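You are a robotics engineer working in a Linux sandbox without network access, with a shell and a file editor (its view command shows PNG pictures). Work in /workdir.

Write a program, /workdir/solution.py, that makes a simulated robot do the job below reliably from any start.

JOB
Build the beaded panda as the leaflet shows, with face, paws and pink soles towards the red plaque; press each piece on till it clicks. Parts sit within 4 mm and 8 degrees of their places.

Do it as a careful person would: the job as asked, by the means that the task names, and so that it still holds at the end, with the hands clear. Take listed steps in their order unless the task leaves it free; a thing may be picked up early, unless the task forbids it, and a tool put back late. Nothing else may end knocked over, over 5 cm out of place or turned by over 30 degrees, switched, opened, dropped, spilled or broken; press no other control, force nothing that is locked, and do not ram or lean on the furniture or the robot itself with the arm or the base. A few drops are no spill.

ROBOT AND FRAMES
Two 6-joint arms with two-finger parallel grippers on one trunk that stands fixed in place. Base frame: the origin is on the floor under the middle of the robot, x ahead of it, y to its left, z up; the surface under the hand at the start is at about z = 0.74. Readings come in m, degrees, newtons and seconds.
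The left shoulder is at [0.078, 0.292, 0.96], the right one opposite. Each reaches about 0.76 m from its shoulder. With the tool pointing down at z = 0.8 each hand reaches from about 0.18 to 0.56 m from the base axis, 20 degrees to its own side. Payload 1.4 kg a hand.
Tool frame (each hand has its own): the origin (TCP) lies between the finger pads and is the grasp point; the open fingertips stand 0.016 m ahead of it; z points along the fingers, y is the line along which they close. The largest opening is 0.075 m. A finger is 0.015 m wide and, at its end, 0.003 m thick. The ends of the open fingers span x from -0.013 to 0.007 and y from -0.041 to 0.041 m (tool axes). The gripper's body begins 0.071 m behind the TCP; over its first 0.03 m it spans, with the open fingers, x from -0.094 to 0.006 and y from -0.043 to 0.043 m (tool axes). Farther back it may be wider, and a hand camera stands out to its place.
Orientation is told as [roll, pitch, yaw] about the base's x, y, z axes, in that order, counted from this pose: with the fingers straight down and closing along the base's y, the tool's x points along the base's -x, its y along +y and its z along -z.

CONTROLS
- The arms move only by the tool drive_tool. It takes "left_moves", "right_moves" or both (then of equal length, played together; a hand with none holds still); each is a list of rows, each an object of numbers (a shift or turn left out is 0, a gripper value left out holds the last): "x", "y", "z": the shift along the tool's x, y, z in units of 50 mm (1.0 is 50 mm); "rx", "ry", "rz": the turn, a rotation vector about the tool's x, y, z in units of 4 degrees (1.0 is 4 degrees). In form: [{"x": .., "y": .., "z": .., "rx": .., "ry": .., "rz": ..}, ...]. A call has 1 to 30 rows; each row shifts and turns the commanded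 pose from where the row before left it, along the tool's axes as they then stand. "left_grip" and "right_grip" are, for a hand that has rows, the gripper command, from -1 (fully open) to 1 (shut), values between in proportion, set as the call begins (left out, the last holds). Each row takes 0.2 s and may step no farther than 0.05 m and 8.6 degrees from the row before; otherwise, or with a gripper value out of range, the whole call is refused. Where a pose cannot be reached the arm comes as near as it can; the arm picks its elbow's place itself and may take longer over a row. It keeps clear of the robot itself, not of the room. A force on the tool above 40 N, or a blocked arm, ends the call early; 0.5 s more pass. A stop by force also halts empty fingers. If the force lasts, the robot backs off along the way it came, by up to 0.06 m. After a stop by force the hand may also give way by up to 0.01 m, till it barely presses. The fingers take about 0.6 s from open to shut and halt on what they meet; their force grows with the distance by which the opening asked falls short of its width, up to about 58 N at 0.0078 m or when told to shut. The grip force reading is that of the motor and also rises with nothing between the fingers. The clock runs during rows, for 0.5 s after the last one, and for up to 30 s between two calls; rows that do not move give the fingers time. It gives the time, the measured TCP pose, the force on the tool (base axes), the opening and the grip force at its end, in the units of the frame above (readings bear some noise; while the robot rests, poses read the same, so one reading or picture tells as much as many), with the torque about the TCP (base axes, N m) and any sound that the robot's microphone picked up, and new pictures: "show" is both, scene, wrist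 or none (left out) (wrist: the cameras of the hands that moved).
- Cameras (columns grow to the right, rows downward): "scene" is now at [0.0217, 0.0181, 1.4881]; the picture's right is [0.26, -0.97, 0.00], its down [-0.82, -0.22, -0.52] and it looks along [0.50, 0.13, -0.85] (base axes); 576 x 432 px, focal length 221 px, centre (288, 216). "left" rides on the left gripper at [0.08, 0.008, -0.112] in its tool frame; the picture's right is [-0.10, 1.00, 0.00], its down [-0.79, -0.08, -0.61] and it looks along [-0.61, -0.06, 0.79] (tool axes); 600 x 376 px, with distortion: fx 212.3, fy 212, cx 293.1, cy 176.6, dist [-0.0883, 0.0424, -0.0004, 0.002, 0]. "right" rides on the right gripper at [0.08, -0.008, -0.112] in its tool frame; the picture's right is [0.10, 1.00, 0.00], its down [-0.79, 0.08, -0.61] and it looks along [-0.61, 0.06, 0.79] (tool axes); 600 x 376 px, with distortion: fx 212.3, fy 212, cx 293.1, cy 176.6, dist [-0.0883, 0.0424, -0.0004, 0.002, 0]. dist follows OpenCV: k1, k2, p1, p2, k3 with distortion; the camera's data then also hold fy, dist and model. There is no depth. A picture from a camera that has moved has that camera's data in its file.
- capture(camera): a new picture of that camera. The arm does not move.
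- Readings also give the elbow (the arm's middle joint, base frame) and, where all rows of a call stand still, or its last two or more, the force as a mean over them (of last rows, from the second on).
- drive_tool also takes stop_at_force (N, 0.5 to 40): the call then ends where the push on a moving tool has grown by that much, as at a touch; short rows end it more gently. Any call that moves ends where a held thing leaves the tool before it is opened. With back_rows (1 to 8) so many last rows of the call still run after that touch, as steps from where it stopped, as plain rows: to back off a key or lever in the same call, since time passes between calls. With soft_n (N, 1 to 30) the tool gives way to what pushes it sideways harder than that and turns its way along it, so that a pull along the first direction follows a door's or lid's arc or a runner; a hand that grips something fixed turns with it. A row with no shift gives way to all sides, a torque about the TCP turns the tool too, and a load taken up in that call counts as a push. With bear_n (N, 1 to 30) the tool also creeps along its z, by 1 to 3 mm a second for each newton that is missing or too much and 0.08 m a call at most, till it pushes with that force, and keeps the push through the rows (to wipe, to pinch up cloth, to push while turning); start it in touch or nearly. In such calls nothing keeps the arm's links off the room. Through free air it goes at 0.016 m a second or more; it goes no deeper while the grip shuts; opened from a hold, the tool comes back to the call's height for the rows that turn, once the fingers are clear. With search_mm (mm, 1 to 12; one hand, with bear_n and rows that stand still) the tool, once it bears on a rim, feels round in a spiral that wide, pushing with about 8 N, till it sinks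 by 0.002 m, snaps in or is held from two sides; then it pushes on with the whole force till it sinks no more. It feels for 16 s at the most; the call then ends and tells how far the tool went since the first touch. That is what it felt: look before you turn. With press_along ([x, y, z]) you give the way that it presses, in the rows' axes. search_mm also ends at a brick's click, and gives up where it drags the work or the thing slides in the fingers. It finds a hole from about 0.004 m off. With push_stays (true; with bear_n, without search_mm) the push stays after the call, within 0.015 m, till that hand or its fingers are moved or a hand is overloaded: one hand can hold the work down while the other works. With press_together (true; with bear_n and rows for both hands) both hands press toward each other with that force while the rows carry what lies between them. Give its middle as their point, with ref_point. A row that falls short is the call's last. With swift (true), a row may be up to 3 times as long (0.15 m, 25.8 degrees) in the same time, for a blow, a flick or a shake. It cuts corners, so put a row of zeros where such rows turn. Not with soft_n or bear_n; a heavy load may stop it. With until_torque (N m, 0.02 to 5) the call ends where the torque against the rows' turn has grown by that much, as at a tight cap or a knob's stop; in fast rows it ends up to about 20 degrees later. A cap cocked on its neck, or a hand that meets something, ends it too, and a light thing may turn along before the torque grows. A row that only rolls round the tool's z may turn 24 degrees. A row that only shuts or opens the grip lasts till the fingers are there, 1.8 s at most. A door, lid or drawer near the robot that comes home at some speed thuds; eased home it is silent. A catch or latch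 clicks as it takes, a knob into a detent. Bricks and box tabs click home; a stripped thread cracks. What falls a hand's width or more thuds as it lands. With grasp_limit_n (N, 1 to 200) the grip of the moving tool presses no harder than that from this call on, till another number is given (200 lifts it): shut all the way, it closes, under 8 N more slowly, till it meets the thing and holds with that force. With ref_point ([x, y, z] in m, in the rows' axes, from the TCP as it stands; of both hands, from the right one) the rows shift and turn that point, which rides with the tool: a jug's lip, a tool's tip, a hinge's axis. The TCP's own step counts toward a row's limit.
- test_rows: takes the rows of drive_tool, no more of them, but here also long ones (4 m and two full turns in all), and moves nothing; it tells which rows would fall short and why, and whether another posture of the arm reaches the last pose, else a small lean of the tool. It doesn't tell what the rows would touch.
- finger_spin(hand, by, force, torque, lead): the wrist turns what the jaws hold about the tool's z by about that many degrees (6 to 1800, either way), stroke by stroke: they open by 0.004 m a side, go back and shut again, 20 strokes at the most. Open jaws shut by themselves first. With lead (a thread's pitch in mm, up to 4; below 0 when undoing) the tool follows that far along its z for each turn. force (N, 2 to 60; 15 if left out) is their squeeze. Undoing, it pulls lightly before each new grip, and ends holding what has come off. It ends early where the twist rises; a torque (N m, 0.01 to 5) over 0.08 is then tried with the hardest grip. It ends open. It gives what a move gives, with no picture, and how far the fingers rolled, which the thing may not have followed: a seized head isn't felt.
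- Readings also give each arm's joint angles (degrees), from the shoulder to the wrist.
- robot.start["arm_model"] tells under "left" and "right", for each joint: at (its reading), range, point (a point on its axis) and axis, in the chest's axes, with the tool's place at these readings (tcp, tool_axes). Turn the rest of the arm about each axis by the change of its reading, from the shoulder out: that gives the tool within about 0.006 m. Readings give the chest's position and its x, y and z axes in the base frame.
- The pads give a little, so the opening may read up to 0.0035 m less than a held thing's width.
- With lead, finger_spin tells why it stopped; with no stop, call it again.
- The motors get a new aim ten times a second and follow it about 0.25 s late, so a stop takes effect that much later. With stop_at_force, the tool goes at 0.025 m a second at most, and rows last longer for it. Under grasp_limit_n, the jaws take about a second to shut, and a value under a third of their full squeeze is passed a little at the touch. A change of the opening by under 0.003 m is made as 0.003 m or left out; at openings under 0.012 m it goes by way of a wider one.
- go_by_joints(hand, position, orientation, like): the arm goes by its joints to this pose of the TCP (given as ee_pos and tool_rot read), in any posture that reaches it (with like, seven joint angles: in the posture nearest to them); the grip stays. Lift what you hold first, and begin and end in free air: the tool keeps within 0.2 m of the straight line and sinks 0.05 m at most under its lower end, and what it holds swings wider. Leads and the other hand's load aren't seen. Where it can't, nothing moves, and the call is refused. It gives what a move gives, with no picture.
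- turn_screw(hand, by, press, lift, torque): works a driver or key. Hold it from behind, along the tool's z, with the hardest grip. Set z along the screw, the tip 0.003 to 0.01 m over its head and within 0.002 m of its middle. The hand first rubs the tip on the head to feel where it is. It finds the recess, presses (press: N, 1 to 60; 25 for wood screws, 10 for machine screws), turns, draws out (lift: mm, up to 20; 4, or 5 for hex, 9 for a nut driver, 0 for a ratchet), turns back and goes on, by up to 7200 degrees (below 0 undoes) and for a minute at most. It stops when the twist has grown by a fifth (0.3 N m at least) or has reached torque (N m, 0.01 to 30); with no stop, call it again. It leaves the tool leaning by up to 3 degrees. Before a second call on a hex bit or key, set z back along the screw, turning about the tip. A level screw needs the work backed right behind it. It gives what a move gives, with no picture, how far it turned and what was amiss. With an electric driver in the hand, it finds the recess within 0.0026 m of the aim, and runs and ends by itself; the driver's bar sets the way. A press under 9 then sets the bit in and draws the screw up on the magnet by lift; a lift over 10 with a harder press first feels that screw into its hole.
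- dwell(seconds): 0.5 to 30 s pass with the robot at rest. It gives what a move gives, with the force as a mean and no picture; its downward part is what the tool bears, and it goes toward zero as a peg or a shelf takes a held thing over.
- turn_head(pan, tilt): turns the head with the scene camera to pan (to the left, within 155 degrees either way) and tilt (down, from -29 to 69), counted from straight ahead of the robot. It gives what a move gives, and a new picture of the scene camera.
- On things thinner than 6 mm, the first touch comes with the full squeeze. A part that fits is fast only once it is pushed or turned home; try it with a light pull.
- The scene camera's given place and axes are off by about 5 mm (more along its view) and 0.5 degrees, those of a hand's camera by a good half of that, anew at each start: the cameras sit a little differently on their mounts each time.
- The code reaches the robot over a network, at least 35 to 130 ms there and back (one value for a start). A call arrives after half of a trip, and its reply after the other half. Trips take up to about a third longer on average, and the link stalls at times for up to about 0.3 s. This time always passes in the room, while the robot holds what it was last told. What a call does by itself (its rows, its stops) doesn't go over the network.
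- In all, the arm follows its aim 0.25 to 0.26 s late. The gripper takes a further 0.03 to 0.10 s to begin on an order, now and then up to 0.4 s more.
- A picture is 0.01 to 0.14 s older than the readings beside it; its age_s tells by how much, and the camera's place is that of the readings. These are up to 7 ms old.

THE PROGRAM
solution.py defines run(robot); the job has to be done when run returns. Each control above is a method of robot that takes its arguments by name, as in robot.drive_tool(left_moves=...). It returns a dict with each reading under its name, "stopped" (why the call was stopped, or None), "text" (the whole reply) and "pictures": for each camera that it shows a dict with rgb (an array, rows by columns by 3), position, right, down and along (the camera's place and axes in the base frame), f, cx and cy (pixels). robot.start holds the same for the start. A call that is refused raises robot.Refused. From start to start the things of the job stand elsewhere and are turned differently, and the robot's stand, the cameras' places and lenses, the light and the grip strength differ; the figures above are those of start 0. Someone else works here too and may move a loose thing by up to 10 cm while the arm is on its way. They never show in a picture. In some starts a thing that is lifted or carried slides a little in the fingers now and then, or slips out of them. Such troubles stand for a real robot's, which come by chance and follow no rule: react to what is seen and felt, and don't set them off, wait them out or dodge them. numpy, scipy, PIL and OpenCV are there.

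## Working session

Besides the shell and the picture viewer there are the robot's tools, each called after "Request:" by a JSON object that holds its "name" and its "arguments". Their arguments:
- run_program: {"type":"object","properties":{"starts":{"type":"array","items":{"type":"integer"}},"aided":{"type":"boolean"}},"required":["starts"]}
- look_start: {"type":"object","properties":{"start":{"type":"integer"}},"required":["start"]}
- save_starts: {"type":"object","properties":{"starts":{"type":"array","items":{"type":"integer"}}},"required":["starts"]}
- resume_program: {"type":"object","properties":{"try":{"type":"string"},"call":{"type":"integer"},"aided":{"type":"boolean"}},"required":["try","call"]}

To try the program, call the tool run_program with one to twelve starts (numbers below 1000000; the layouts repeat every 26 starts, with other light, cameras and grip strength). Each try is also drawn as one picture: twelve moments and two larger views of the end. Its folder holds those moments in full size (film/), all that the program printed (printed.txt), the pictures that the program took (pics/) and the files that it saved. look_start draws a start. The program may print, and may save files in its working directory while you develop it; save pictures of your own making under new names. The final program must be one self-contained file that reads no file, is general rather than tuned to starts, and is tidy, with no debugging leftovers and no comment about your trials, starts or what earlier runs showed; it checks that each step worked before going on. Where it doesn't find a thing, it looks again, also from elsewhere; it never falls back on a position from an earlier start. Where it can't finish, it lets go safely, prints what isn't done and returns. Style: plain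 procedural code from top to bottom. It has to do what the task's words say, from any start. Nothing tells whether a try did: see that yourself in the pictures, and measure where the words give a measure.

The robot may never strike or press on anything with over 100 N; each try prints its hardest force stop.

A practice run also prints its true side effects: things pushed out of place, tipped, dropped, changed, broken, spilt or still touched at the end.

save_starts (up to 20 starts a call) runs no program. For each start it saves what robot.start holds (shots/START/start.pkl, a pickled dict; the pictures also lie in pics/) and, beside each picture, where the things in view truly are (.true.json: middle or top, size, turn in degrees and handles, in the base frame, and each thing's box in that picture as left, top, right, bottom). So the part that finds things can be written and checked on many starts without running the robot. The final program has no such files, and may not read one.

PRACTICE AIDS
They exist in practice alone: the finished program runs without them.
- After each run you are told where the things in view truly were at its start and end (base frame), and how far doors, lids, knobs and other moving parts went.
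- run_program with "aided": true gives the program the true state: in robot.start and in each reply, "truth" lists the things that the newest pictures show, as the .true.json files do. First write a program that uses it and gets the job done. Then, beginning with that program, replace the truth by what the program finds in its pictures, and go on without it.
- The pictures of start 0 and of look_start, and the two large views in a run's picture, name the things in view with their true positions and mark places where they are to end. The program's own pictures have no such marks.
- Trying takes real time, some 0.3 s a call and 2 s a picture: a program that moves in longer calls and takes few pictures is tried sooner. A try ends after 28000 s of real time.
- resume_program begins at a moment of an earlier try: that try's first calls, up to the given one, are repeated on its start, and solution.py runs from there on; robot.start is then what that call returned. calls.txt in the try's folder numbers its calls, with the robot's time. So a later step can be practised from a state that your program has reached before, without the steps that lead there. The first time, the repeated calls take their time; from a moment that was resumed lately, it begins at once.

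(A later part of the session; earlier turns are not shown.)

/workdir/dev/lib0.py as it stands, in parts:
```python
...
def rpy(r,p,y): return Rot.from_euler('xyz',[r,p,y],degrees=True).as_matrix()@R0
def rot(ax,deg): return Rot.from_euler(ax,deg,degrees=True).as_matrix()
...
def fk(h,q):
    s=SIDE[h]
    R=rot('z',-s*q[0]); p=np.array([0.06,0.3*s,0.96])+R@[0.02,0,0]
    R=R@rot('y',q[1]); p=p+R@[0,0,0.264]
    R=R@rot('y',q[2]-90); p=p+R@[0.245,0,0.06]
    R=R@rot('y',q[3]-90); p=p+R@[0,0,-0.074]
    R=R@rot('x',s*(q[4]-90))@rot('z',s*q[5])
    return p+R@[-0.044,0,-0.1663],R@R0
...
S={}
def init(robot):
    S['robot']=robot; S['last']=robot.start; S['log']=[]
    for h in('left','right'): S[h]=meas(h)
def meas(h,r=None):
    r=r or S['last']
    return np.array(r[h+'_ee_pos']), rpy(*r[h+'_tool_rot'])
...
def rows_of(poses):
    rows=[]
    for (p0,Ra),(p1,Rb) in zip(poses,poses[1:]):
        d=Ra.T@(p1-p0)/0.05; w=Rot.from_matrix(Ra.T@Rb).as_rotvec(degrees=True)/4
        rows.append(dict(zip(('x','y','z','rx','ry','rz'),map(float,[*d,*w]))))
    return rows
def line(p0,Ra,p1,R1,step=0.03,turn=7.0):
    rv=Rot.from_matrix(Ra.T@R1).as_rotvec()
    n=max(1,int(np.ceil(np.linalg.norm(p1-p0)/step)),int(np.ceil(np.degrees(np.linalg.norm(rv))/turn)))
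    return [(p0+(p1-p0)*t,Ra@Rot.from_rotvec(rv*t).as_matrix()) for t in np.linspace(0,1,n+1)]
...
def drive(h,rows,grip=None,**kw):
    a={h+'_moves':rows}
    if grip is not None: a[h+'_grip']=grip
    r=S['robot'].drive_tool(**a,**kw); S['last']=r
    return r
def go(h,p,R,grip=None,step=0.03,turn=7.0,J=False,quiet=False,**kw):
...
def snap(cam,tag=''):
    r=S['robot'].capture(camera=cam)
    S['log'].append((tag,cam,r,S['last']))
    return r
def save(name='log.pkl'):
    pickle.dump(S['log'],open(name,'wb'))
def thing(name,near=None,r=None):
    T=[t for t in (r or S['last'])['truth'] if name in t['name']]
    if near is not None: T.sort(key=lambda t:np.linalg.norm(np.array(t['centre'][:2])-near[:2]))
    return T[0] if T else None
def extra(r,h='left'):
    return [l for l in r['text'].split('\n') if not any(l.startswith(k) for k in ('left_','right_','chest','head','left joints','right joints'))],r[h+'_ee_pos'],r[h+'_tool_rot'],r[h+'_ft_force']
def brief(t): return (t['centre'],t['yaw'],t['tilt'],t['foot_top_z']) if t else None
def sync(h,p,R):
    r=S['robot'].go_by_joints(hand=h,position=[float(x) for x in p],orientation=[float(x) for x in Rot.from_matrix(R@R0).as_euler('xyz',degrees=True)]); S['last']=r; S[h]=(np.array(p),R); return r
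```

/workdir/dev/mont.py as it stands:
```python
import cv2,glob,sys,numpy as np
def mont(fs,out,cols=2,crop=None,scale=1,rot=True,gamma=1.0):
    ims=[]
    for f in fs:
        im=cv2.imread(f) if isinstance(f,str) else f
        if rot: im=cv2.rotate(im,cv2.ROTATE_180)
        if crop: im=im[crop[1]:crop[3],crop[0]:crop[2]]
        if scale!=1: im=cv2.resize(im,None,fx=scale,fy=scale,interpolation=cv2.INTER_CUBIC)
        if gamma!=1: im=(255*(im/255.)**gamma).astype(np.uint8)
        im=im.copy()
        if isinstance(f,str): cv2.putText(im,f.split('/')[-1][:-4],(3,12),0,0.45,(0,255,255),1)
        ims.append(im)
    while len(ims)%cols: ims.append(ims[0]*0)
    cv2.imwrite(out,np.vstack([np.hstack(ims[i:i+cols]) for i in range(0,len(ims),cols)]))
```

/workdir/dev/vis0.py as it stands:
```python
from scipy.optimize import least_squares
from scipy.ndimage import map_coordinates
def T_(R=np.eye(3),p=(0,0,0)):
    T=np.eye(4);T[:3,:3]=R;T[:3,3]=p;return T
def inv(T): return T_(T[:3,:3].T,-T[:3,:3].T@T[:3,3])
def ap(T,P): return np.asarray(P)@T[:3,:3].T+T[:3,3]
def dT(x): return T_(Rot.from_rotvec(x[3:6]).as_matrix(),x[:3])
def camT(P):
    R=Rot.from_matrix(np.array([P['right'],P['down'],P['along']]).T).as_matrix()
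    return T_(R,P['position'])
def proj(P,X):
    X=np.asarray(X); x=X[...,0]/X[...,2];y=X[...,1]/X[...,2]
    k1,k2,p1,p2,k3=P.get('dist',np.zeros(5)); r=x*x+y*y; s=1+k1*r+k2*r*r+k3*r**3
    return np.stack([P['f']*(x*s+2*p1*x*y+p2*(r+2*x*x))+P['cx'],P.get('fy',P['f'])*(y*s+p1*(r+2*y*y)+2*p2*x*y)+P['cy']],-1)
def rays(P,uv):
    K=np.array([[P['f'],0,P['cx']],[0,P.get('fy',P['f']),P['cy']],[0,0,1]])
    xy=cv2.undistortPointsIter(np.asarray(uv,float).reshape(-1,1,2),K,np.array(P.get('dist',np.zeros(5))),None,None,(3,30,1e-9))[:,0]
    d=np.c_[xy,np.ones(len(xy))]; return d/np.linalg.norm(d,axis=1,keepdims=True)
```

View /tmp/m.png

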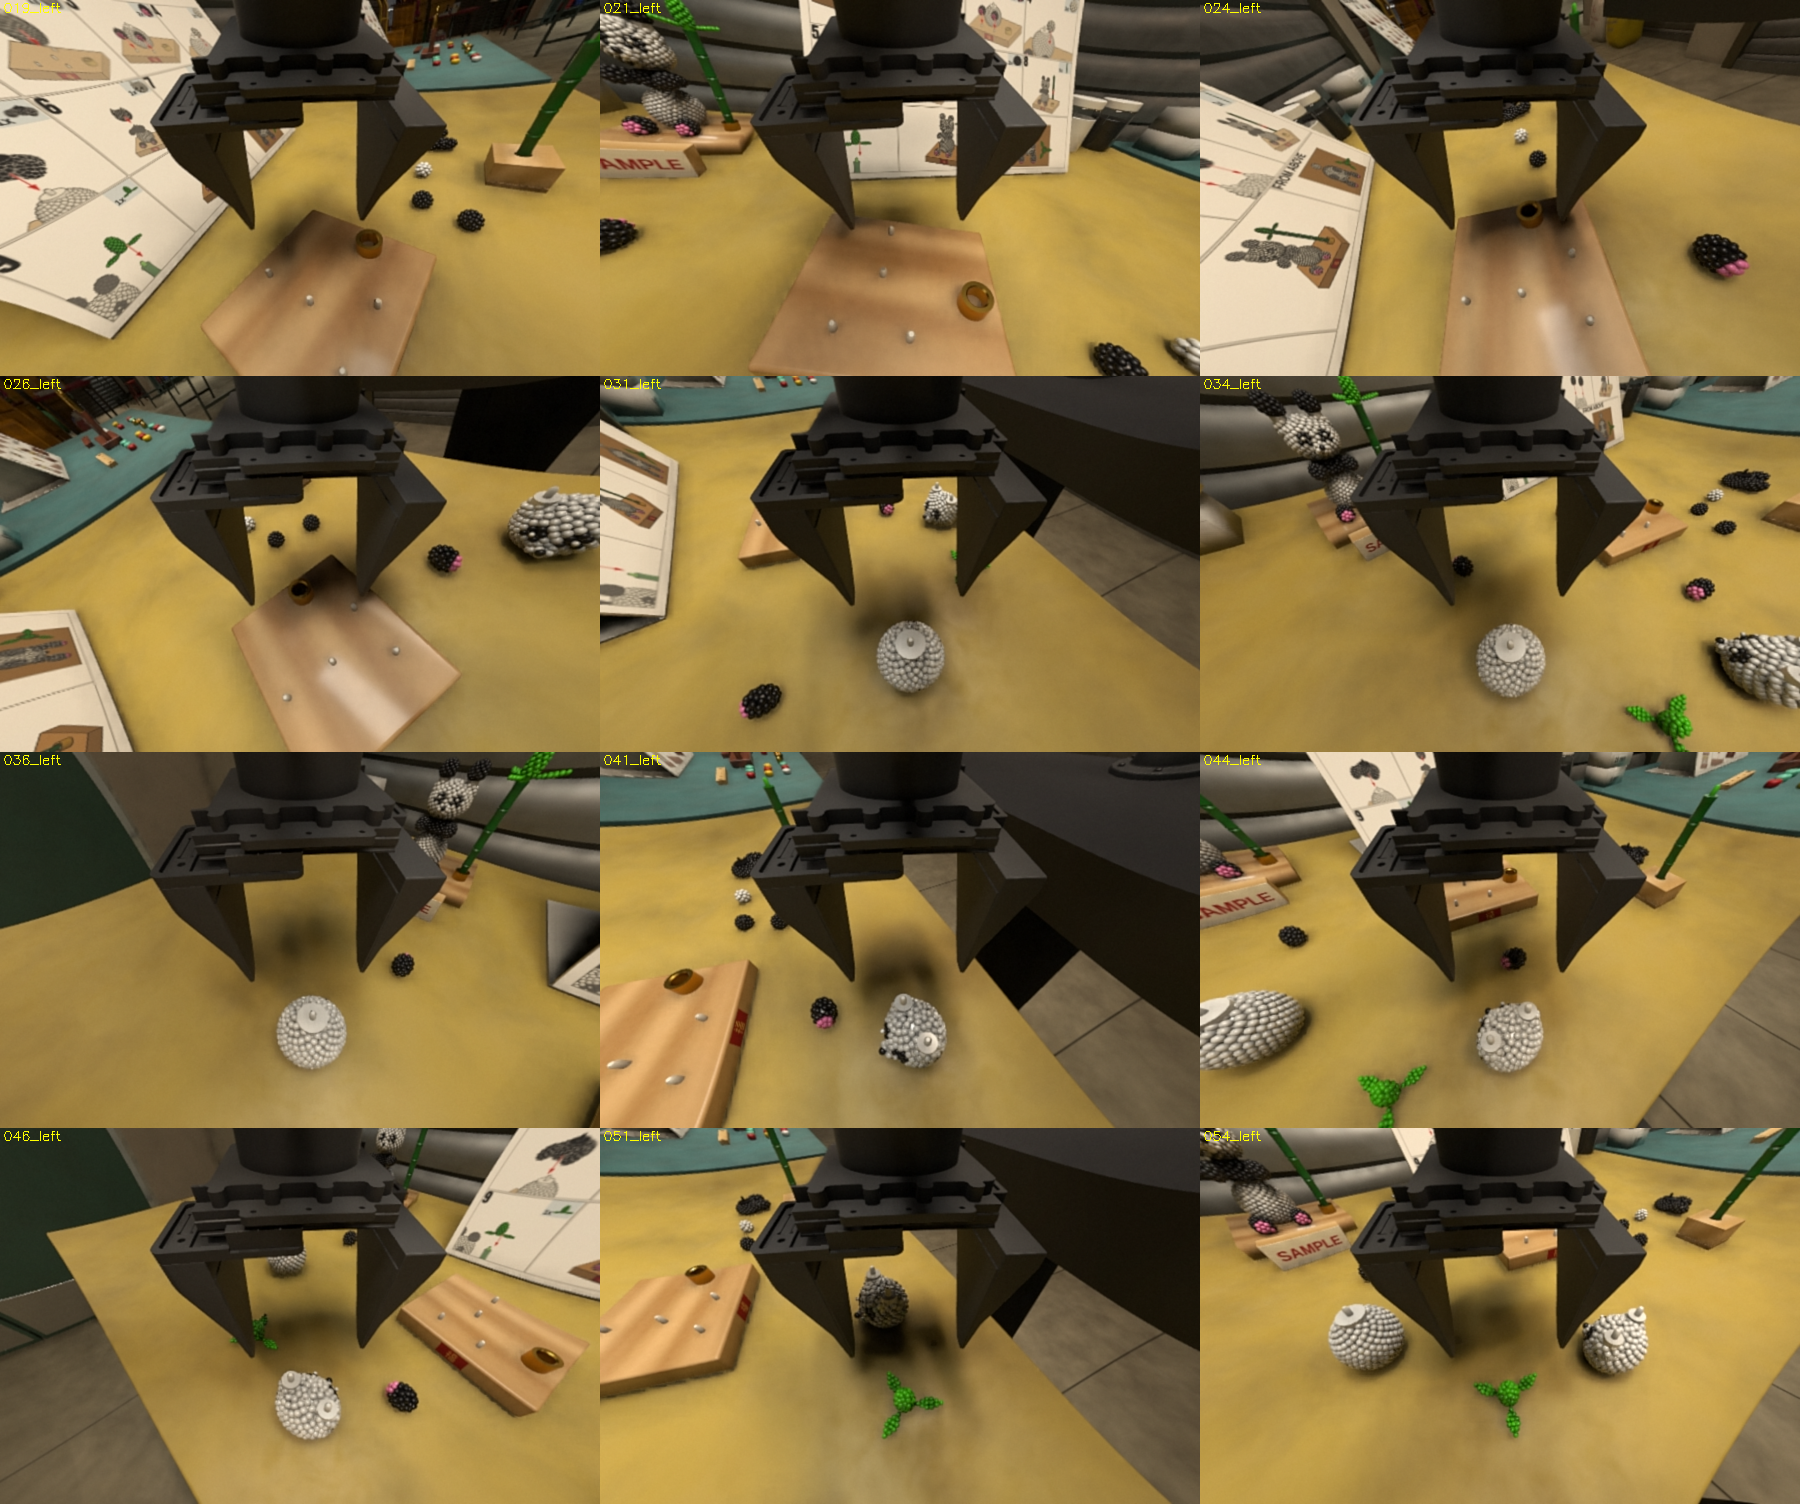

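View /tmp/m2.png

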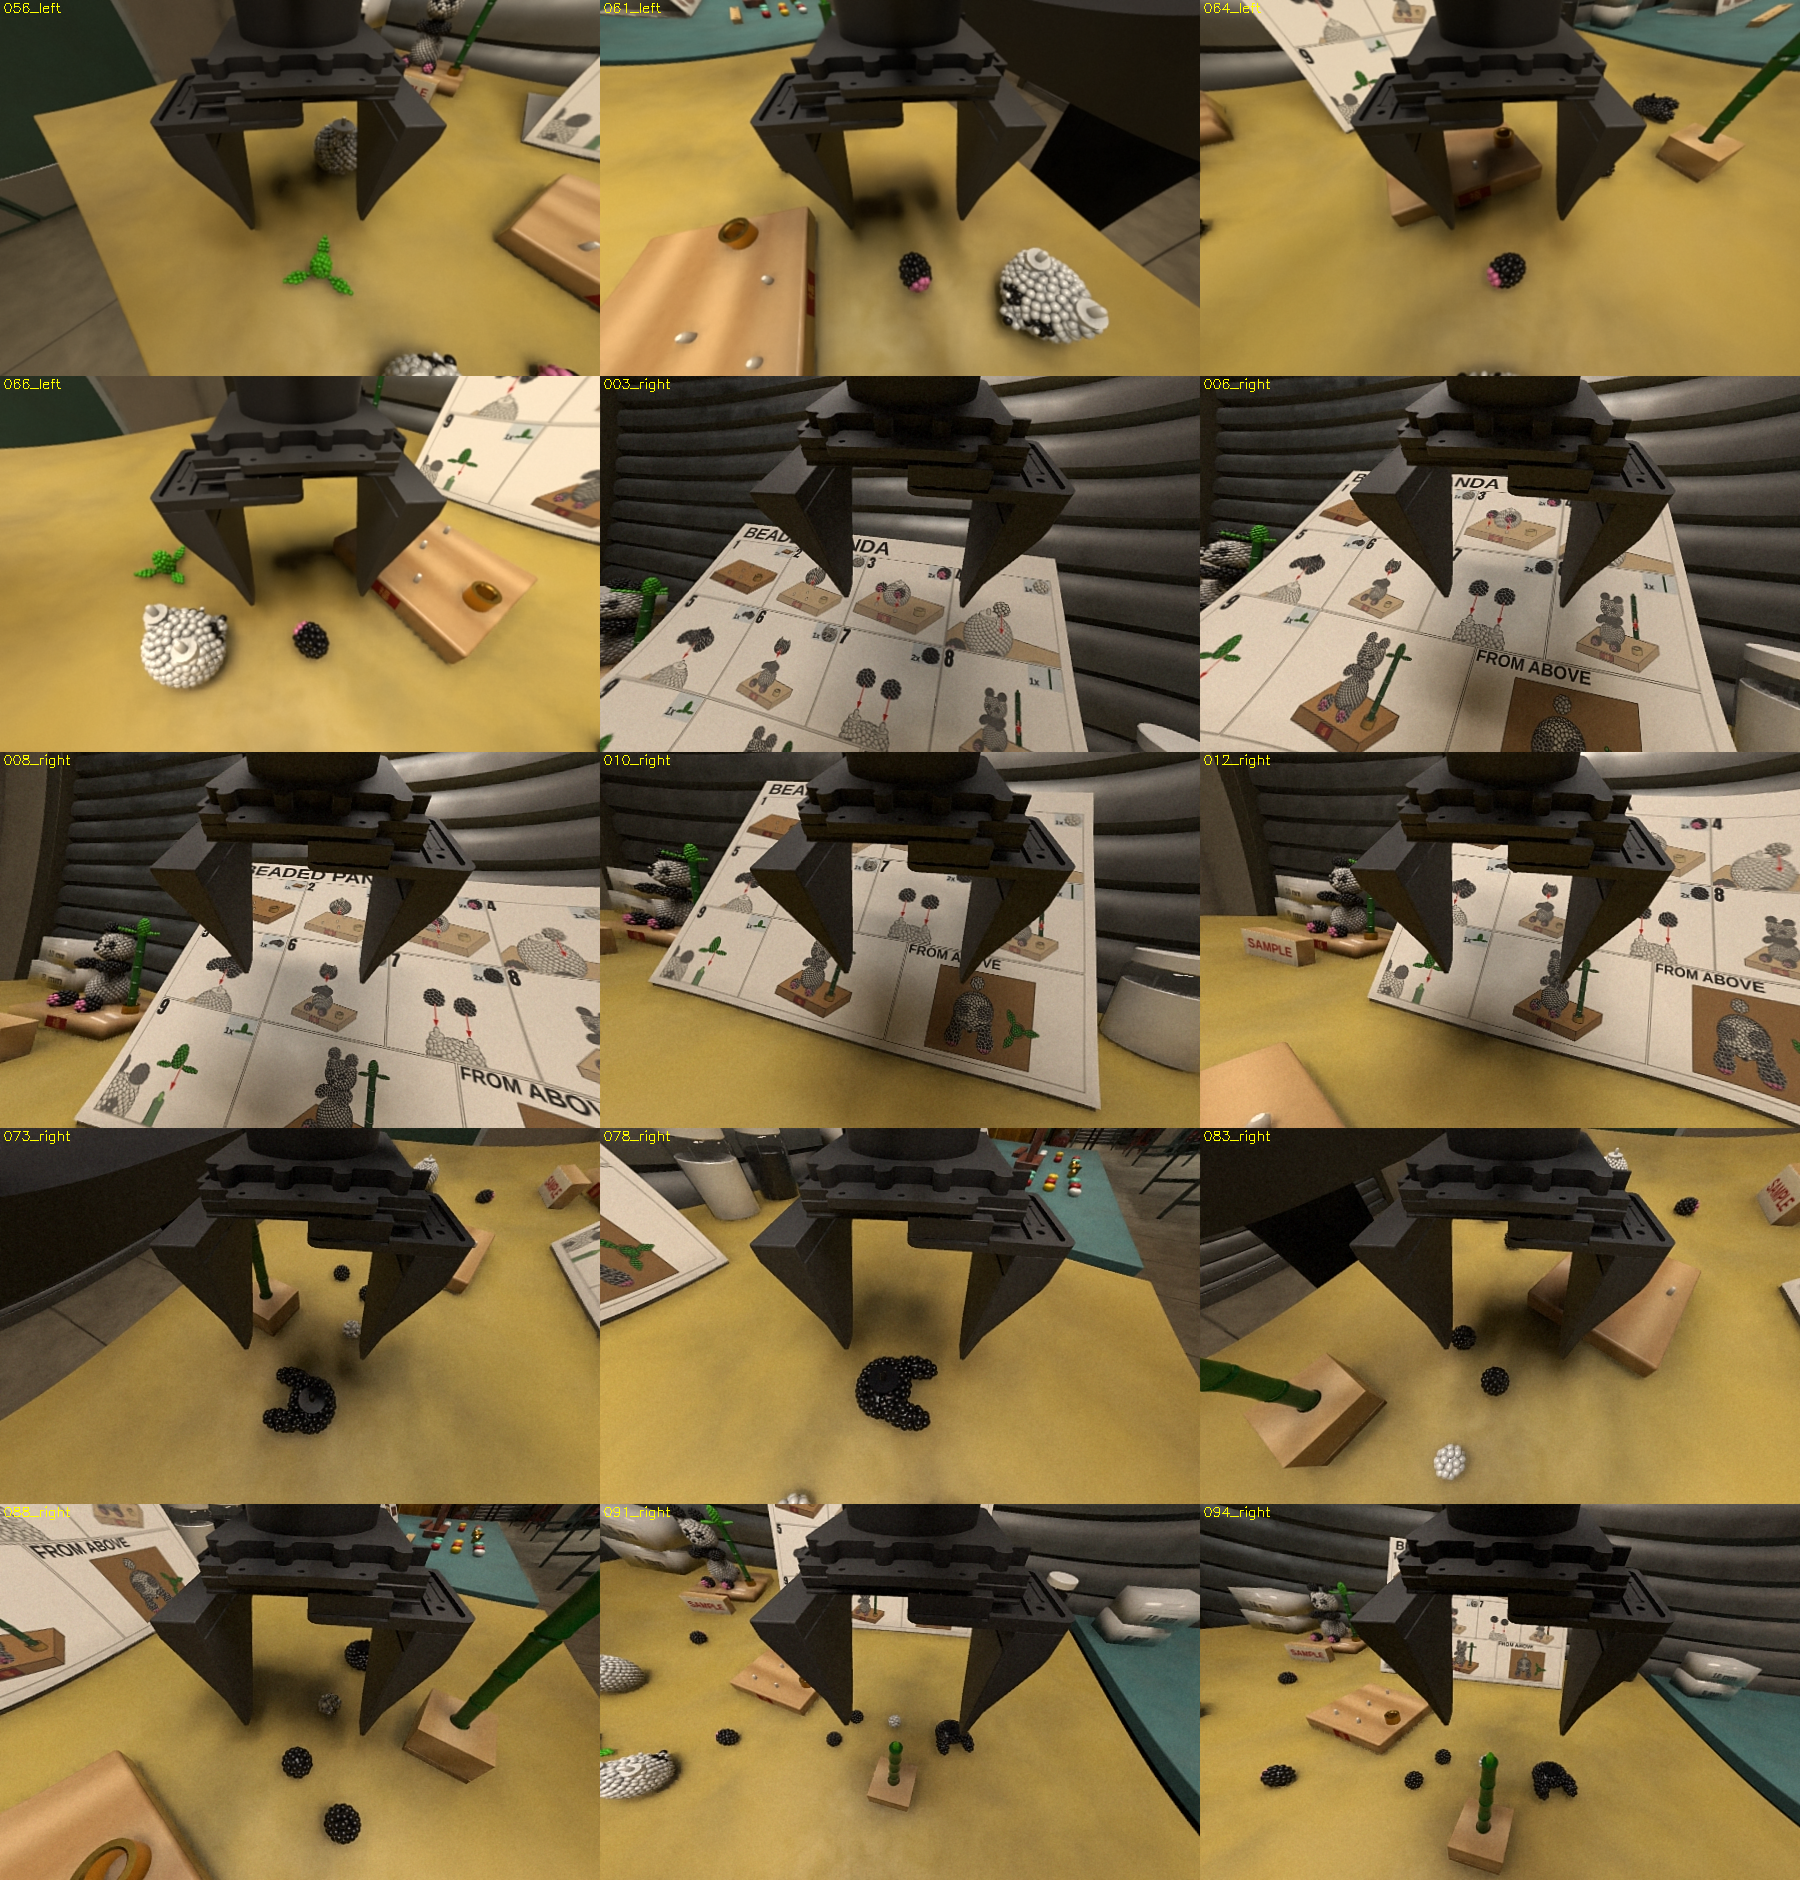

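```bash
cd /workdir; n=$(cat dev/lib0.py dev/vis0.py | wc -l); for r in 011_start20 013_start20; do echo "=== $r"; tail -n +$((n-3)) runs/$r/solution.py; done; python3 - <<'E'
import json,glob
for s in range(26):
    T={}
    for f in glob.glob(f'shots/{s}/pics/*.true.json'):
        for t in json.load(open(f))['things']: T[(t['name'],tuple(t['centre']))]=t
    p=[t for t in T.values() if 'plinth' in t['name']][0]
    h=[t for t in T.values() if 'holder' in t['name']][0]
    print(s,p['centre'][:2],p['yaw'],'holder',h['centre'][:2],len(T))
E
```

```text
=== 011_start20
def rays(P,uv):
    K=np.array([[P['f'],0,P['cx']],[0,P.get('fy',P['f']),P['cy']],[0,0,1]])
    xy=cv2.undistortPointsIter(np.asarray(uv,float).reshape(-1,1,2),K,np.array(P.get('dist',np.zeros(5))),None,None,(3,30,1e-9))[:,0]
    d=np.c_[xy,np.ones(len(xy))]; return d/np.linalg.norm(d,axis=1,keepdims=True)
def run(robot):
    init(robot)
    np.set_printoptions(precision=2)
    out=open('out.txt','w'); rng=np.random.default_rng(0)
    h='left'
    def rep(tag):
        p,R=S[h]; pm,Rm=meas(h)
        print('%-8s'%tag,'mm',(pm-p)*1e3,'dq',ik(h,pm,Rm)-ik(h,p,R),file=out)
    R=rpy(0,-22,-20); p=np.array([0.55,0.2,0.95])
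    go(h,p,R,J=True,quiet=True); rep('move')
    for i in range(3): S['last']=robot.dwell(seconds=0.5); rep('dwell')
    for i in range(3):
        P=snap(h)['pictures'][h]; T=camT(P); pm,Rm=meas(h); print(Rm.T@(T[:3,3]-pm)*1e3,file=out)
    for k in range(2):
        for i in range(7):
            p=p-[0,0,0.004]; go(h,p,R,step=0.002,quiet=True); rep('down')
        S['last']=robot.dwell(seconds=2); rep('dwell')
        for i in range(2):
            p=p+[0,0,0.014]; go(h,p,R,step=0.004,quiet=True); rep('up')
    for i in range(3):
        sync(h,p+rng.normal(0,0.01,3),R); rep('sync')
    go(h,p,R,quiet=True); rep('back')
    q=ik(h,p,R)
    for i in range(5):
        P=[S[h]]+[fk(h,q+a*np.array([.4,.4,.5,.9,.6,.6])) for a in (1,-.8,.6,-.45,.3,-.15,0)]
        drive(h,rows_of(P)); S[h]=P[-1]; rep('dither')
        q=q+rng.normal(0,0.3,6)
    for i in range(6):
        p=p+np.r_[rng.normal(0,0.002,2),-0.003]; c=p.copy()
        o=[]
        for j in range(4):
            go(h,c,R,quiet=True); e=p-meas(h)[0]; o.append(np.round(e*1e3,1)); c=c+0.8*e
        print(*o,file=out)
=== 013_start20
def rays(P,uv):
    K=np.array([[P['f'],0,P['cx']],[0,P.get('fy',P['f']),P['cy']],[0,0,1]])
    xy=cv2.undistortPointsIter(np.asarray(uv,float).reshape(-1,1,2),K,np.array(P.get('dist',np.zeros(5))),None,None,(3,30,1e-9))[:,0]
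    d=np.c_[xy,np.ones(len(xy))]; return d/np.linalg.norm(d,axis=1,keepdims=True)
def run(robot):
    init(robot)
    out=open('out.txt','w')
    h='left'
    # gripper outline: left hand pointing forward, seen by the right hand from above
    Rr=rpy(0,0,90)
    go('right',[0.30,-0.08,1.02],rpy(8,0,60),J=True,quiet=True)
    for g in (-1,0.45):
        for roll in (-90,0,90):
            R=rpy(0,-75,0)@rot('z',roll)
            p=np.array([0.42,0.03,0.95])-R@[-0.044,0,0]
            if go(h,p,R,J=True,grip=g): snap('right','grip')
    go('right',[0.25,-0.45,1.0],rpy(0,0,0),quiet=True,J=True)
    t=thing('body',None,robot.start); c=np.array(t['centre']); R=rpy(0,0,-20)
    go(h,[c[0],c[1],0.90],R,grip=-1,J=True,quiet=True); go(h,c+[0,0,0.002],R,quiet=True); drive(h,[{}]*3,grip=1); go(h,[c[0],c[1],0.88],R,quiet=True)
    pl=thing('plinth',r=robot.start); g=np.array(pl['centre'])+rot('z',pl['yaw'])@[-0.012,0.002,0]
    p=np.array([g[0],g[1],0.88]); go(h,p,R,quiet=True); p[2]=0.818; go(h,p,R,quiet=True)
    for i in range(4):
        t=thing('body',g,snap(h)); e=g-t['centre']; e[2]=-0.003; p=p+e*0.9; go(h,p,R,quiet=True,step=.003)
    p=p-[0,0,0.014]; go(h,p,R,step=0.002,quiet=True); print(brief(thing('body',g,snap(h))),file=out)
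    pm,Rm=meas(h); q=ik(h,pm,Rm); Jv=np.array([(fk(h,q+0.01*np.eye(6)[i])[0]-fk(h,q)[0])/np.radians(0.01) for i in range(6)])
    for F in range(4,40,3):
        r=go(h,*fk(h,q+np.degrees(Jv@[0,0,-F]/[80,80,80,10,10,10])),quiet=True,step=0.004); print(F,extra(r),file=out)
        if r.get('heard'): break
    go(h,pm,Rm,quiet=True,step=.008)
    for a in (-20,-40,-60,-80):
        r=go(h,pm,rot('z',a)@Rm,quiet=True); s=snap(h); print(a,extra(r),r['left_moment'],brief(thing('body',g,s)),brief(thing('plinth',g,s)),file=out)
    R=rot('z',-80)@Rm
    for d in ([0,0,0.03],[0.0,0.1,0.03],[0,0.1,0]):
        r=go(h,pm+d,R,quiet=True); s=snap(h); print(d,extra(r),brief(thing('body',g,s)),brief(thing('plinth',g,s)),file=out)
    drive(h,[{}]*3,grip=-1); go(h,pm+[0,0.1,0.1],R,quiet=True)
    save()
0 [0.444, 0.236] 14.0 holder [0.393, -0.114] 12
1 [0.501, 0.023] -102.0 holder [0.35, -0.19] 12
2 [0.558, 0.17] -133.0 holder [0.497, -0.093] 11
3 [0.406, 0.11] -76.0 holder [0.45, -0.125] 12
4 [0.468, 0.047] 16.0 holder [0.493, -0.106] 14
5 [0.477, 0.048] -90.0 holder [0.45, -0.11] 13
6 [0.561, 0.109] -94.0 holder [0.47, -0.105] 13
7 [0.509, 0.072] 86.0 holder [0.458, -0.138] 12
8 [0.489, 0.223] -102.0 holder [0.436, -0.043] 12
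9 [0.533, 0.168] -89.0 holder [0.515, -0.168] 12
10 [0.549, 0.205] 94.0 holder [0.604, 0.076] 12
11 [0.448, 0.06] 100.0 holder [0.474, -0.123] 12
12 [0.535, 0.13] -90.0 holder [0.408, -0.054] 12Traceback (most recent call last):
  File "<stdin>", line 7, in <module>
IndexError: list index out of range
```

```bash
cd /workdir; python3 - <<'E'
import json,glob,pickle
import numpy as np
LAY={}
for s in range(26):
    T={}
    for f in glob.glob(f'shots/{s}/pics/*.true.json'):
        for t in json.load(open(f))['things']: T[(t['name'],tuple(t['centre']))]=t
    LAY[s]=list(T.values())
    g=lambda n:[(t['centre'][:2],t['yaw']) for t in T.values() if n in t['name']]
    print(s,g('plinth'),'holder',g('holder'),len(T),[ (t['name'],t['centre'][:2],t['yaw']) for t in T.values() if not any(k in t['name'] for k in ('panda ','bamboo','holder'))])
pickle.dump(LAY,open('dev/layouts.pkl','wb'))
E
python3 -c "
import pickle
r=pickle.load(open('/workdir/shots/0/start.pkl','rb'))
print(r.keys()); print(r['pictures']['left'].keys()); print(r['text'][:1500])"
```

```text
0 [([0.444, 0.236], 14.0)] holder [([0.393, -0.114], -60.0)] 12 []
1 [([0.501, 0.023], -102.0)] holder [([0.35, -0.19], -95.0)] 12 []
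2 [([0.558, 0.17], -133.0)] holder [([0.497, -0.093], -112.0)] 11 []
3 [([0.406, 0.11], -76.0)] holder [([0.45, -0.125], -56.0)] 12 []
4 [([0.468, 0.047], 16.0)] holder [([0.493, -0.106], -107.0)] 14 [('leaflet', [0.704, -0.019], -92.0), ('sample sign', [0.615, 0.398], -84.0)]
5 [([0.477, 0.048], -90.0)] holder [([0.45, -0.11], -79.0)] 13 [('sample sign', [0.665, 0.298], -84.0)]
6 [([0.561, 0.109], -94.0)] holder [([0.47, -0.105], -62.0)] 13 [('sample sign', [0.715, 0.398], -84.0)]
7 [([0.509, 0.072], 86.0)] holder [([0.458, -0.138], -56.0)] 12 []
8 [([0.489, 0.223], -102.0)] holder [([0.436, -0.043], -90.0)] 12 []
9 [([0.533, 0.168], -89.0)] holder [([0.515, -0.168], -105.0)] 12 []
10 [([0.549, 0.205], 94.0)] holder [([0.604, 0.076], -73.0)] 12 []
11 [([0.448, 0.06], 100.0)] holder [([0.474, -0.123], -87.0)] 12 []
12 [([0.535, 0.13], -90.0)] holder [([0.408, -0.054], -68.0)] 12 []
13 [([0.59, 0.099], -175.0)] holder [] 11 []
14 [([0.452, 0.019], -135.0)] holder [([0.408, -0.171], -71.0)] 12 []
15 [([0.53, 0.176], -58.0)] holder [([0.56, -0.092], -103.0)] 12 []
16 [([0.445, 0.01], -13.0)] holder [([0.332, -0.222], -69.0)] 13 [('sample sign', [0.665, 0.298], -84.0)]
17 [([0.509, 0.16], 3.0)] holder [([0.367, -0.078], -115.0)] 13 [('sample sign', [0.665, 0.348], -84.0)]
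18 [([0.475, 0.261], 25.0)] holder [([0.409, 0.08], -65.0)] 14 [('leaflet', [0.718, 0.165], -96.0), ('sample sign', [0.615, 0.498], -84.0)]
19 [([0.404, 0.217], -87.0)] holder [([0.43, -0.092], -69.0)] 14 [('sample sign', [0.615, 0.448], -84.0), ('leaflet', [0.722, 0.058], -89.0)]
20 [([0.379, 0.159], 170.0)] holder [([0.463, -0.154], -107.0)] 14 [('sample sign', [0.615, 0.398], -84.0), ('leaflet', [0.677, 0.041], -87.0)]
21 [([0.5, 0.091], -16.0)] holder [([0.626, -0.113], -67.0)] 11 []
22 [([0.347, 0.135], 96.0)] holder [([0.52, -0.039], -80.0)] 12 []
23 [([0.479, 0.185], -165.0)] holder [([0.518, -0.068], -125.0)] 12 []
24 [([0.559, 0.094], -33.0)] holder [([0.422, -0.101], -65.0)] 12 []
25 [([0.539, 0.075], -82.0)] holder [([0.627, -0.176], -54.0)] 12 []
dict_keys(['stopped', 'text', 'clock', 'left_ee_pos', 'left_tool_rot', 'left_ft_force', 'left_moment', 'left_grip_width', 'left_grip_force', 'left_joint angles', 'left_elbow', 'right_ee_pos', 'right_tool_rot', 'right_ft_force', 'right_moment', 'right_grip_width', 'right_grip_force', 'right_joint angles', 'right_elbow', 'chest position', 'chest axes', 'head pan, tilt', 'pictures', 'arm_model'])
dict_keys(['position', 'right', 'down', 'along', 'f', 'cx', 'cy', 'fy', 'dist', 'model', 'age_s', 'rgb'])
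clock: 0.0
left_ee_pos: [0.2796, 0.1826, 1.0249]
left_tool_rot: [0.2, 0.0, -0.1]
left_ft_force: [0.1, -0.1, 0.5]
left_moment: [0.02, -0.01, -0.05]
left_grip_width: 0.0749
left_grip_force: 0.0
left_joint angles: [24.1, 4.4, 0.0, 89.8, 85.9, 90.1, 24.0]
left_elbow: [0.097, 0.2841, 1.2232]
right_ee_pos: [0.3239, -0.0834, 0.9628]
right_tool_rot: [-0.1, -0.2, 0.1]
right_ft_force: [0.1, -0.3, 0.1]
right_moment: [0.01, 0.02, 0.01]
right_grip_width: 0.0749
right_grip_force: 0.1
right_joint angles: [35.2, 23.1, 0.0, 80.5, 76.2, 90.2, 35.2]
right_elbow: [0.161, -0.2289, 1.2031]
chest position: [-0.0, -0.0002, 0.9601]
chest axes: [[1.0, -0.0002, 0.0], [0.0002, 1.0, 0.0], [0.0, 0.0, 1.0]]
head pan, tilt: [15.0, 58.6]
```

```bash
cd /workdir; python3 - <<'E'
import pickle
L=pickle.load(open('dev/layouts.pkl','rb'))
for t in L[19]: print(t['name'],t['centre'],t['yaw'])
E
cat > /tmp/e1.py <<'E'
def jac(h,q): return np.array([(fk(h,q+0.01*np.eye(6)[i])[0]-fk(h,q)[0])/np.radians(0.01) for i in range(6)])
def run(robot):
    init(robot)
    out=open('out.txt','w')
    h='left'
    go('right',[0.25,-0.45,1.0],rpy(0,0,0),quiet=True,J=True)
    go(h,[0.33,0.2,0.98],rpy(0,-10,-10),quiet=True,J=True); s=snap(h)
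    pl=thing('plinth',r=robot.start) or thing('plinth',r=s)
    for name,peg,hz,az in (('body',(-0.012,0.002),0.029,-10),('foot',(-0.034,-0.038),0.011,0)):
        t=thing(name,np.array([0.4,0.3]),s) or thing(name,None,robot.start); c=np.array(t['centre'])
        yaw=-20
        if name=='foot': yaw=(t['yaw']+90+90)%180-90
        R=rpy(0,-25,yaw)
        print(name,t,file=out)
        go(h,[c[0],c[1],0.88],R,grip=-1,J=True,quiet=True); go(h,c+[0,0,0.002],R,quiet=True); drive(h,[{}]*3,grip=1); go(h,[c[0],c[1],0.88],R,quiet=True)
        print('width',S['last'][h+'_grip_width'],file=out)
        R=rpy(0,-25,az)
        g=np.array(pl['centre'])+rot('z',pl['yaw'])@[*peg,0]
        p=np.array([g[0],g[1],0.88]); go(h,p,R,quiet=True)
        offs=[(3,0),(0,3),(-3,0),(0,-4),(3,3),(-4,3),(0,0)]
        for k,o in enumerate(offs):
            p[2]=0.762+hz+0.024; sync(h,p,R)
            for i in range(4):
                ss=snap(h); pl=thing('plinth',g,ss) or pl; g=np.array(pl['centre'])+rot('z',pl['yaw'])@[*peg,0]
                t=thing(name,g,ss); e=g+np.r_[o,0]*1e-3-t['centre']; e[2]=-0.003; p=p+e*0.9; go(h,p,R,quiet=True,step=.003)
            ss=snap(h); t=thing(name,g,ss); print(name,o,'before',np.round((t['centre']-g)*1e3),t['yaw'],t['tilt'],t['foot_top_z'],file=out)
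            t0=S['last']['clock']
            r=drive(h,[{}]*3,bear_n=10 if k<len(offs)-1 else 25,search_mm=6,press_along=list(map(float,R.T@[0,0,-1])))
            ss=snap(h); t=thing(name,g,ss); print('   after',np.round((t['centre']-g)*1e3),t['yaw'],t['tilt'],t['foot_top_z'],brief(thing('plinth',g,ss)),round(r['clock']-t0,1),extra(r),file=out); out.flush()
            if r.get('heard'): break
            if k<len(offs)-1:
                pm,Rm=meas(h); S[h]=(pm,Rm); drive(h,rows_of(line(pm,Rm,pm+[0,0,0.06],Rm,0.01)))
        drive(h,[{}]*3,grip=-1 if name=='body' else -0.1); pm,Rm=meas(h); drive(h,rows_of(line(pm,Rm,pm+[0,0,0.10],Rm,0.02))); sync(h,pm+[0,0,0.1],R)
    save()
E
cat dev/lib0.py dev/vis0.py /tmp/e1.py > solution.py
```

```text
panda plinth [0.404, 0.217, 0.757] -87.0
panda body [0.547, 0.267, 0.769] -173.0
panda shoulder yoke [0.308, 0.042, 0.753] -77.0
panda head [0.509, 0.04, 0.765] -91.0
panda ear [0.285, 0.137, 0.749] -115.0
panda foot [0.474, 0.36, 0.751] -109.0
panda ear [0.437, 0.002, 0.749] 41.0
panda foot [0.367, 0.108, 0.751] 108.0
panda tail [0.518, 0.137, 0.749] -89.0
bamboo stalk [0.43, -0.092, 0.808] -69.0
bamboo sprig [0.217, 0.067, 0.753] -166.0
sample sign [0.615, 0.448, 0.757] -84.0
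stalk holder [0.43, -0.092, 0.755] -69.0
leaflet [0.722, 0.058, 0.873] -89.0
```

Request:
{"name": "run_program", "arguments": {"starts": [19], "aided": true}}

```text
start 19: the program ran to its end; ended at 348 s after 199 calls; force stops 0; side effects: none; picture: runs/014_start19/film.png
truly, at the start (base frame, m): panda plinth middle [0.404, 0.217, 0.757], turned -87.0 degrees; panda body middle [0.547, 0.267, 0.769], turned -173.0 degrees; panda shoulder yoke middle [0.308, 0.042, 0.753], turned -77.0 degrees; panda head middle [0.509, 0.04, 0.765], turned -91.0 degrees; panda ear middle [0.285, 0.137, 0.749], turned -115.0 degrees; panda foot middle [0.474, 0.36, 0.751], turned -109.0 degrees; panda ear middle [0.437, 0.002, 0.749], turned 41.0 degrees; panda foot middle [0.367, 0.108, 0.751], turned 108.0 degrees; panda tail middle [0.518, 0.137, 0.749], turned -89.0 degrees; bamboo stalk middle [0.43, -0.092, 0.808], turned -69.0 degrees; bamboo sprig middle [0.217, 0.067, 0.753], turned -166.0 degrees; sample sign middle [0.615, 0.448, 0.757], turned -84.0 degrees; stalk holder middle [0.43, -0.092, 0.755], turned -69.0 degrees; leaflet middle [0.722, 0.058, 0.873], turned -89.0 degrees
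truly, at the end (base frame, m): panda plinth middle [0.398, 0.219, 0.757], turned -84.0 degrees; panda body middle [0.398, 0.232, 0.792], turned -139.0 degrees; panda shoulder yoke middle [0.308, 0.042, 0.753], turned -77.0 degrees; panda head middle [0.509, 0.04, 0.765], turned -91.0 degrees; panda ear middle [0.285, 0.137, 0.749], turned -115.0 degrees; panda foot middle [0.358, 0.25, 0.774], turned -90.0 degrees; panda ear middle [0.437, 0.002, 0.749], turned 41.0 degrees; panda foot middle [0.367, 0.108, 0.751], turned 108.0 degrees; panda tail middle [0.518, 0.137, 0.749], turned -89.0 degrees; bamboo stalk middle [0.43, -0.092, 0.808], turned -69.0 degrees; bamboo sprig middle [0.217, 0.067, 0.753], turned -166.0 degrees; sample sign middle [0.615, 0.448, 0.757], turned -84.0 degrees; stalk holder middle [0.43, -0.092, 0.755], turned -69.0 degrees; leaflet middle [0.722, 0.058, 0.873], turned -89.0 degrees; sample figure middle [0.721, 0.455, 0.822], turned -82.0 degrees
```

```bash
cd /workdir; cat runs/014_start19/out.txt | cut -c1-620
```

```text
body {'name': 'panda body', 'centre': [0.547, 0.267, 0.769], 'size': [0.056, 0.056, 0.058], 'yaw': -173.0, 'tilt': 0, 'foot_top_z': [0.74, 0.798]}
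width 0.0524
body (3, 0) before [ 5. -0. 42.] -163.0 1 [0.769, 0.829]
   after [12. -0. 42.] -163.0 2 [0.769, 0.83] ([0.404, 0.217, 0.757], -87.0, 0, [0.74, 0.774]) 17.5 (['clock: 32.7', 'the left tool went since the first touch: [0.0017, 0.0006, 0.0]'], [0.4169, 0.2309, 0.8029], [-0.7, -29.5, -10.0], [-0.8, 0.8, 7.4])
body (0, 3) before [-0.  4. 42.] -163.0 4 [0.768, 0.83]
   after [ 3.  2. 36.] -165.0 6 [0.76, 0.825] ([0.404, 0.217, 0.757], -87.0, 0, [0.74, 0.774]) 17.9 (['clock: 57.9', 'the left tool went since the first touch: [0.0017, 0.001, -0.0007]'], [0.4102, 0.235, 0.7977], [-2.9, -23.9, -10.1], [-7.0, 0.4, 10.1])
body (-3, 0) before [-2. -1. 42.] -163.0 4 [0.768, 0.83]
   after [ 4. -0. 36.] -164.0 5 [0.761, 0.824] ([0.405, 0.218, 0.757], -87.0, 0, [0.74, 0.774]) 17.9 (['clock: 82.6', 'the left tool went since the first touch: [0.0019, 0.0004, -0.0003]'], [0.4102, 0.2327, 0.7979], [-0.9, -23.7, -10.4], [-6.4, 0.9, 10.4])
body (0, -4) before [-0. -4. 42.] -163.0 4 [0.768, 0.83]
   after [11. -5. 42.] -162.0 1 [0.769, 0.828] ([0.405, 0.218, 0.757], -87.0, 0, [0.74, 0.774]) 17.7 (['clock: 107.7', 'the left tool went since the first touch: [0.0036, -0.0001, -0.0002]'], [0.416, 0.2256, 0.8026], [2.5, -30.0, -10.7], [0.1, 1.7, 9.4])
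body (3, 3) before [ 5.  4. 43.] -163.0 6 [0.767, 0.832]
   after [16.  4. 41.] -165.0 5 [0.766, 0.83] ([0.405, 0.218, 0.757], -87.0, 0, [0.74, 0.774]) 17.9 (['clock: 132.6', 'the left tool went since the first touch: [0.0017, 0.0022, -0.0005]'], [0.4212, 0.2379, 0.8008], [-2.7, -30.7, -9.3], [-0.5, -0.5, 7.7])
body (-4, 3) before [-3.  3. 43.] -163.0 9 [0.766, 0.835]
   after [ 3. -0. 36.] -164.0 5 [0.761, 0.824] ([0.405, 0.217, 0.757], -87.0, 0, [0.74, 0.774]) 17.9 (['clock: 157.8', 'the left tool went since the first touch: [-0.0019, -0.0008, -0.002]'], [0.4086, 0.2327, 0.7964], [0.4, -28.9, -10.1], [-1.2, 0.3, 6.7])
body (0, 0) before [-1. -0. 44.] -164.0 9 [0.766, 0.835]
   after [ 2. -2. 37.] -162.0 5 [0.761, 0.826] ([0.399, 0.219, 0.757], -85.0, 0, [0.74, 0.774]) 17.9 (['clock: 182.5', 'the left tool went since the first touch: [-0.002, -0.0019, -0.0012]'], [0.4022, 0.2298, 0.7982], [3.5, -27.7, -10.7], [0.5, 2.0, 6.5])
foot {'name': 'panda foot', 'centre': [0.474, 0.36, 0.751], 'size': [0.024, 0.03, 0.022], 'yaw': -109.0, 'tilt': 0, 'foot_top_z': [0.74, 0.762]}
width 0.0222
foot (3, 0) before [ 4.  0. 27.] -90.0 2 [0.772, 0.795]
   after [ 1. -1. 17.] -90.0 1 [0.763, 0.786] ([0.399, 0.219, 0.757], -85.0, 0, [0.74, 0.774]) 9.5 (['clock: 209.2', 'the left tool went since the first touch: [-0.003, -0.0004, -0.0059]', 'stopped in row 3 (left hand): it sank and bears again, or is held from two sides; the commanded pose is now the measured one'], [0.3588, 0.2517, 0.7777], [1.4, -26.0, -0.4], [1.4, 0.1, -0.2])
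foot (0, 3) before [ 1.  2. 27.] -91.0 2 [0.773, 0.796]
   after [ 2.  0. 17.] -91.0 5 [0.761, 0.786] ([0.4, 0.219, 0.757], -85.0, 0, [0.74, 0.774]) 17.7 (['clock: 233.6', 'the left tool went since the first touch: [-0.0009, -0.0002, -0.0046]'], [0.3591, 0.254, 0.7757], [-1.9, -28.0, 0.4], [-3.8, -0.7, 10.7])
foot (-3, 0) before [-4. -1. 27.] -90.0 3 [0.772, 0.796]
   after [ 2.  0. 17.] -90.0 3 [0.762, 0.786] ([0.397, 0.22, 0.757], -84.0, 0, [0.74, 0.774]) 18.1 (['clock: 258.6', 'the left tool went since the first touch: [0.001, -0.0005, -0.0001]'], [0.3577, 0.251, 0.7778], [1.6, -24.1, -0.4], [-4.4, 2.6, 10.0])
foot (0, -4) before [-1. -5. 28.] -90.0 3 [0.773, 0.797]
   after [ 0. -5. 24.] -91.0 4 [0.769, 0.794] ([0.397, 0.22, 0.757], -84.0, 0, [0.74, 0.774]) 17.5 (['clock: 283.3', 'the left tool went since the first touch: [0.001, 0.0, -0.0001]'], [0.355, 0.2479, 0.7833], [-1.5, -28.8, 0.4], [-1.8, 0.5, 7.7])
foot (3, 3) before [ 4.  3. 28.] -90.0 3 [0.773, 0.797]
   after [ 5.  3. 24.] -90.0 5 [0.768, 0.793] ([0.398, 0.219, 0.757], -84.0, 0, [0.74, 0.774]) 17.6 (['clock: 307.9', 'the left tool went since the first touch: [0.0005, 0.0002, 0.0001]'], [0.3608, 0.2544, 0.7845], [1.2, -23.1, -0.3], [-5.8, 2.6, 9.3])
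foot (-4, 3) before [-4.  3. 27.] -90.0 3 [0.772, 0.796]
   after [ 0.  1. 18.] -91.0 3 [0.763, 0.787] ([0.398, 0.219, 0.757], -84.0, 0, [0.74, 0.774]) 4.2 (['clock: 319.1', 'the left tool went since the first touch: [0.0038, -0.0022, -0.0062]', 'stopped in row 3 (left hand): it sank and bears again, or is held from two sides; the commanded pose is now the measured one'], [0.357, 0.2531, 0.7776], [-0.9, -26.9, 0.2], [-0.5, -1.3, 1.1])
foot (0, 0) before [ 2. -1. 27.] -90.0 3 [0.772, 0.796]
   after [ 2.  1. 17.] -91.0 5 [0.762, 0.787] ([0.398, 0.219, 0.757], -84.0, 0, [0.74, 0.774]) 17.7 (['clock: 343.8', 'the left tool went since the first touch: [0.0008, 0.0002, 0.0001]'], [0.359, 0.2517, 0.7782], [0.3, -23.1, -0.6], [-5.5, 1.6, 8.6])
```

```bash
cd /workdir; python3 - <<'E'
import cv2,numpy as np,pickle,glob
L=pickle.load(open('runs/006_start1/log.pkl','rb'))
ims=[r['pictures'][c]['rgb'] for t,c,r,l in L if c=='left']
m=np.median(ims,0).astype(np.uint8)[...,::-1]
m=(255*(m/255.)**0.6).astype(np.uint8)
c=cv2.resize(m[130:376,130:470],None,fx=4,fy=4,interpolation=cv2.INTER_CUBIC)
for x in range(140,470,20): cv2.line(c,((x-130)*4+2,0),((x-130)*4+2,8),(0,0,255)); cv2.putText(c,str(x),((x-130)*4-10,20),0,0.4,(0,0,255))
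for y in range(140,376,20): cv2.line(c,(0,(y-130)*4+2),(8,(y-130)*4+2),(0,0,255)); cv2.putText(c,str(y),(10,(y-130)*4+6),0,0.4,(0,0,255))
cv2.imwrite('/tmp/m.png',c)
L=pickle.load(open('runs/009_start3/log.pkl','rb'))
import sys; sys.path.insert(0,'dev')
from mont import mont
G=[r['pictures'][c]['rgb'][...,::-1] for t,c,r,l in L if t=='grip']
print(len(G)); mont(G,'/tmp/m2.png',cols=3,gamma=0.6)
E
```

```text
10
```

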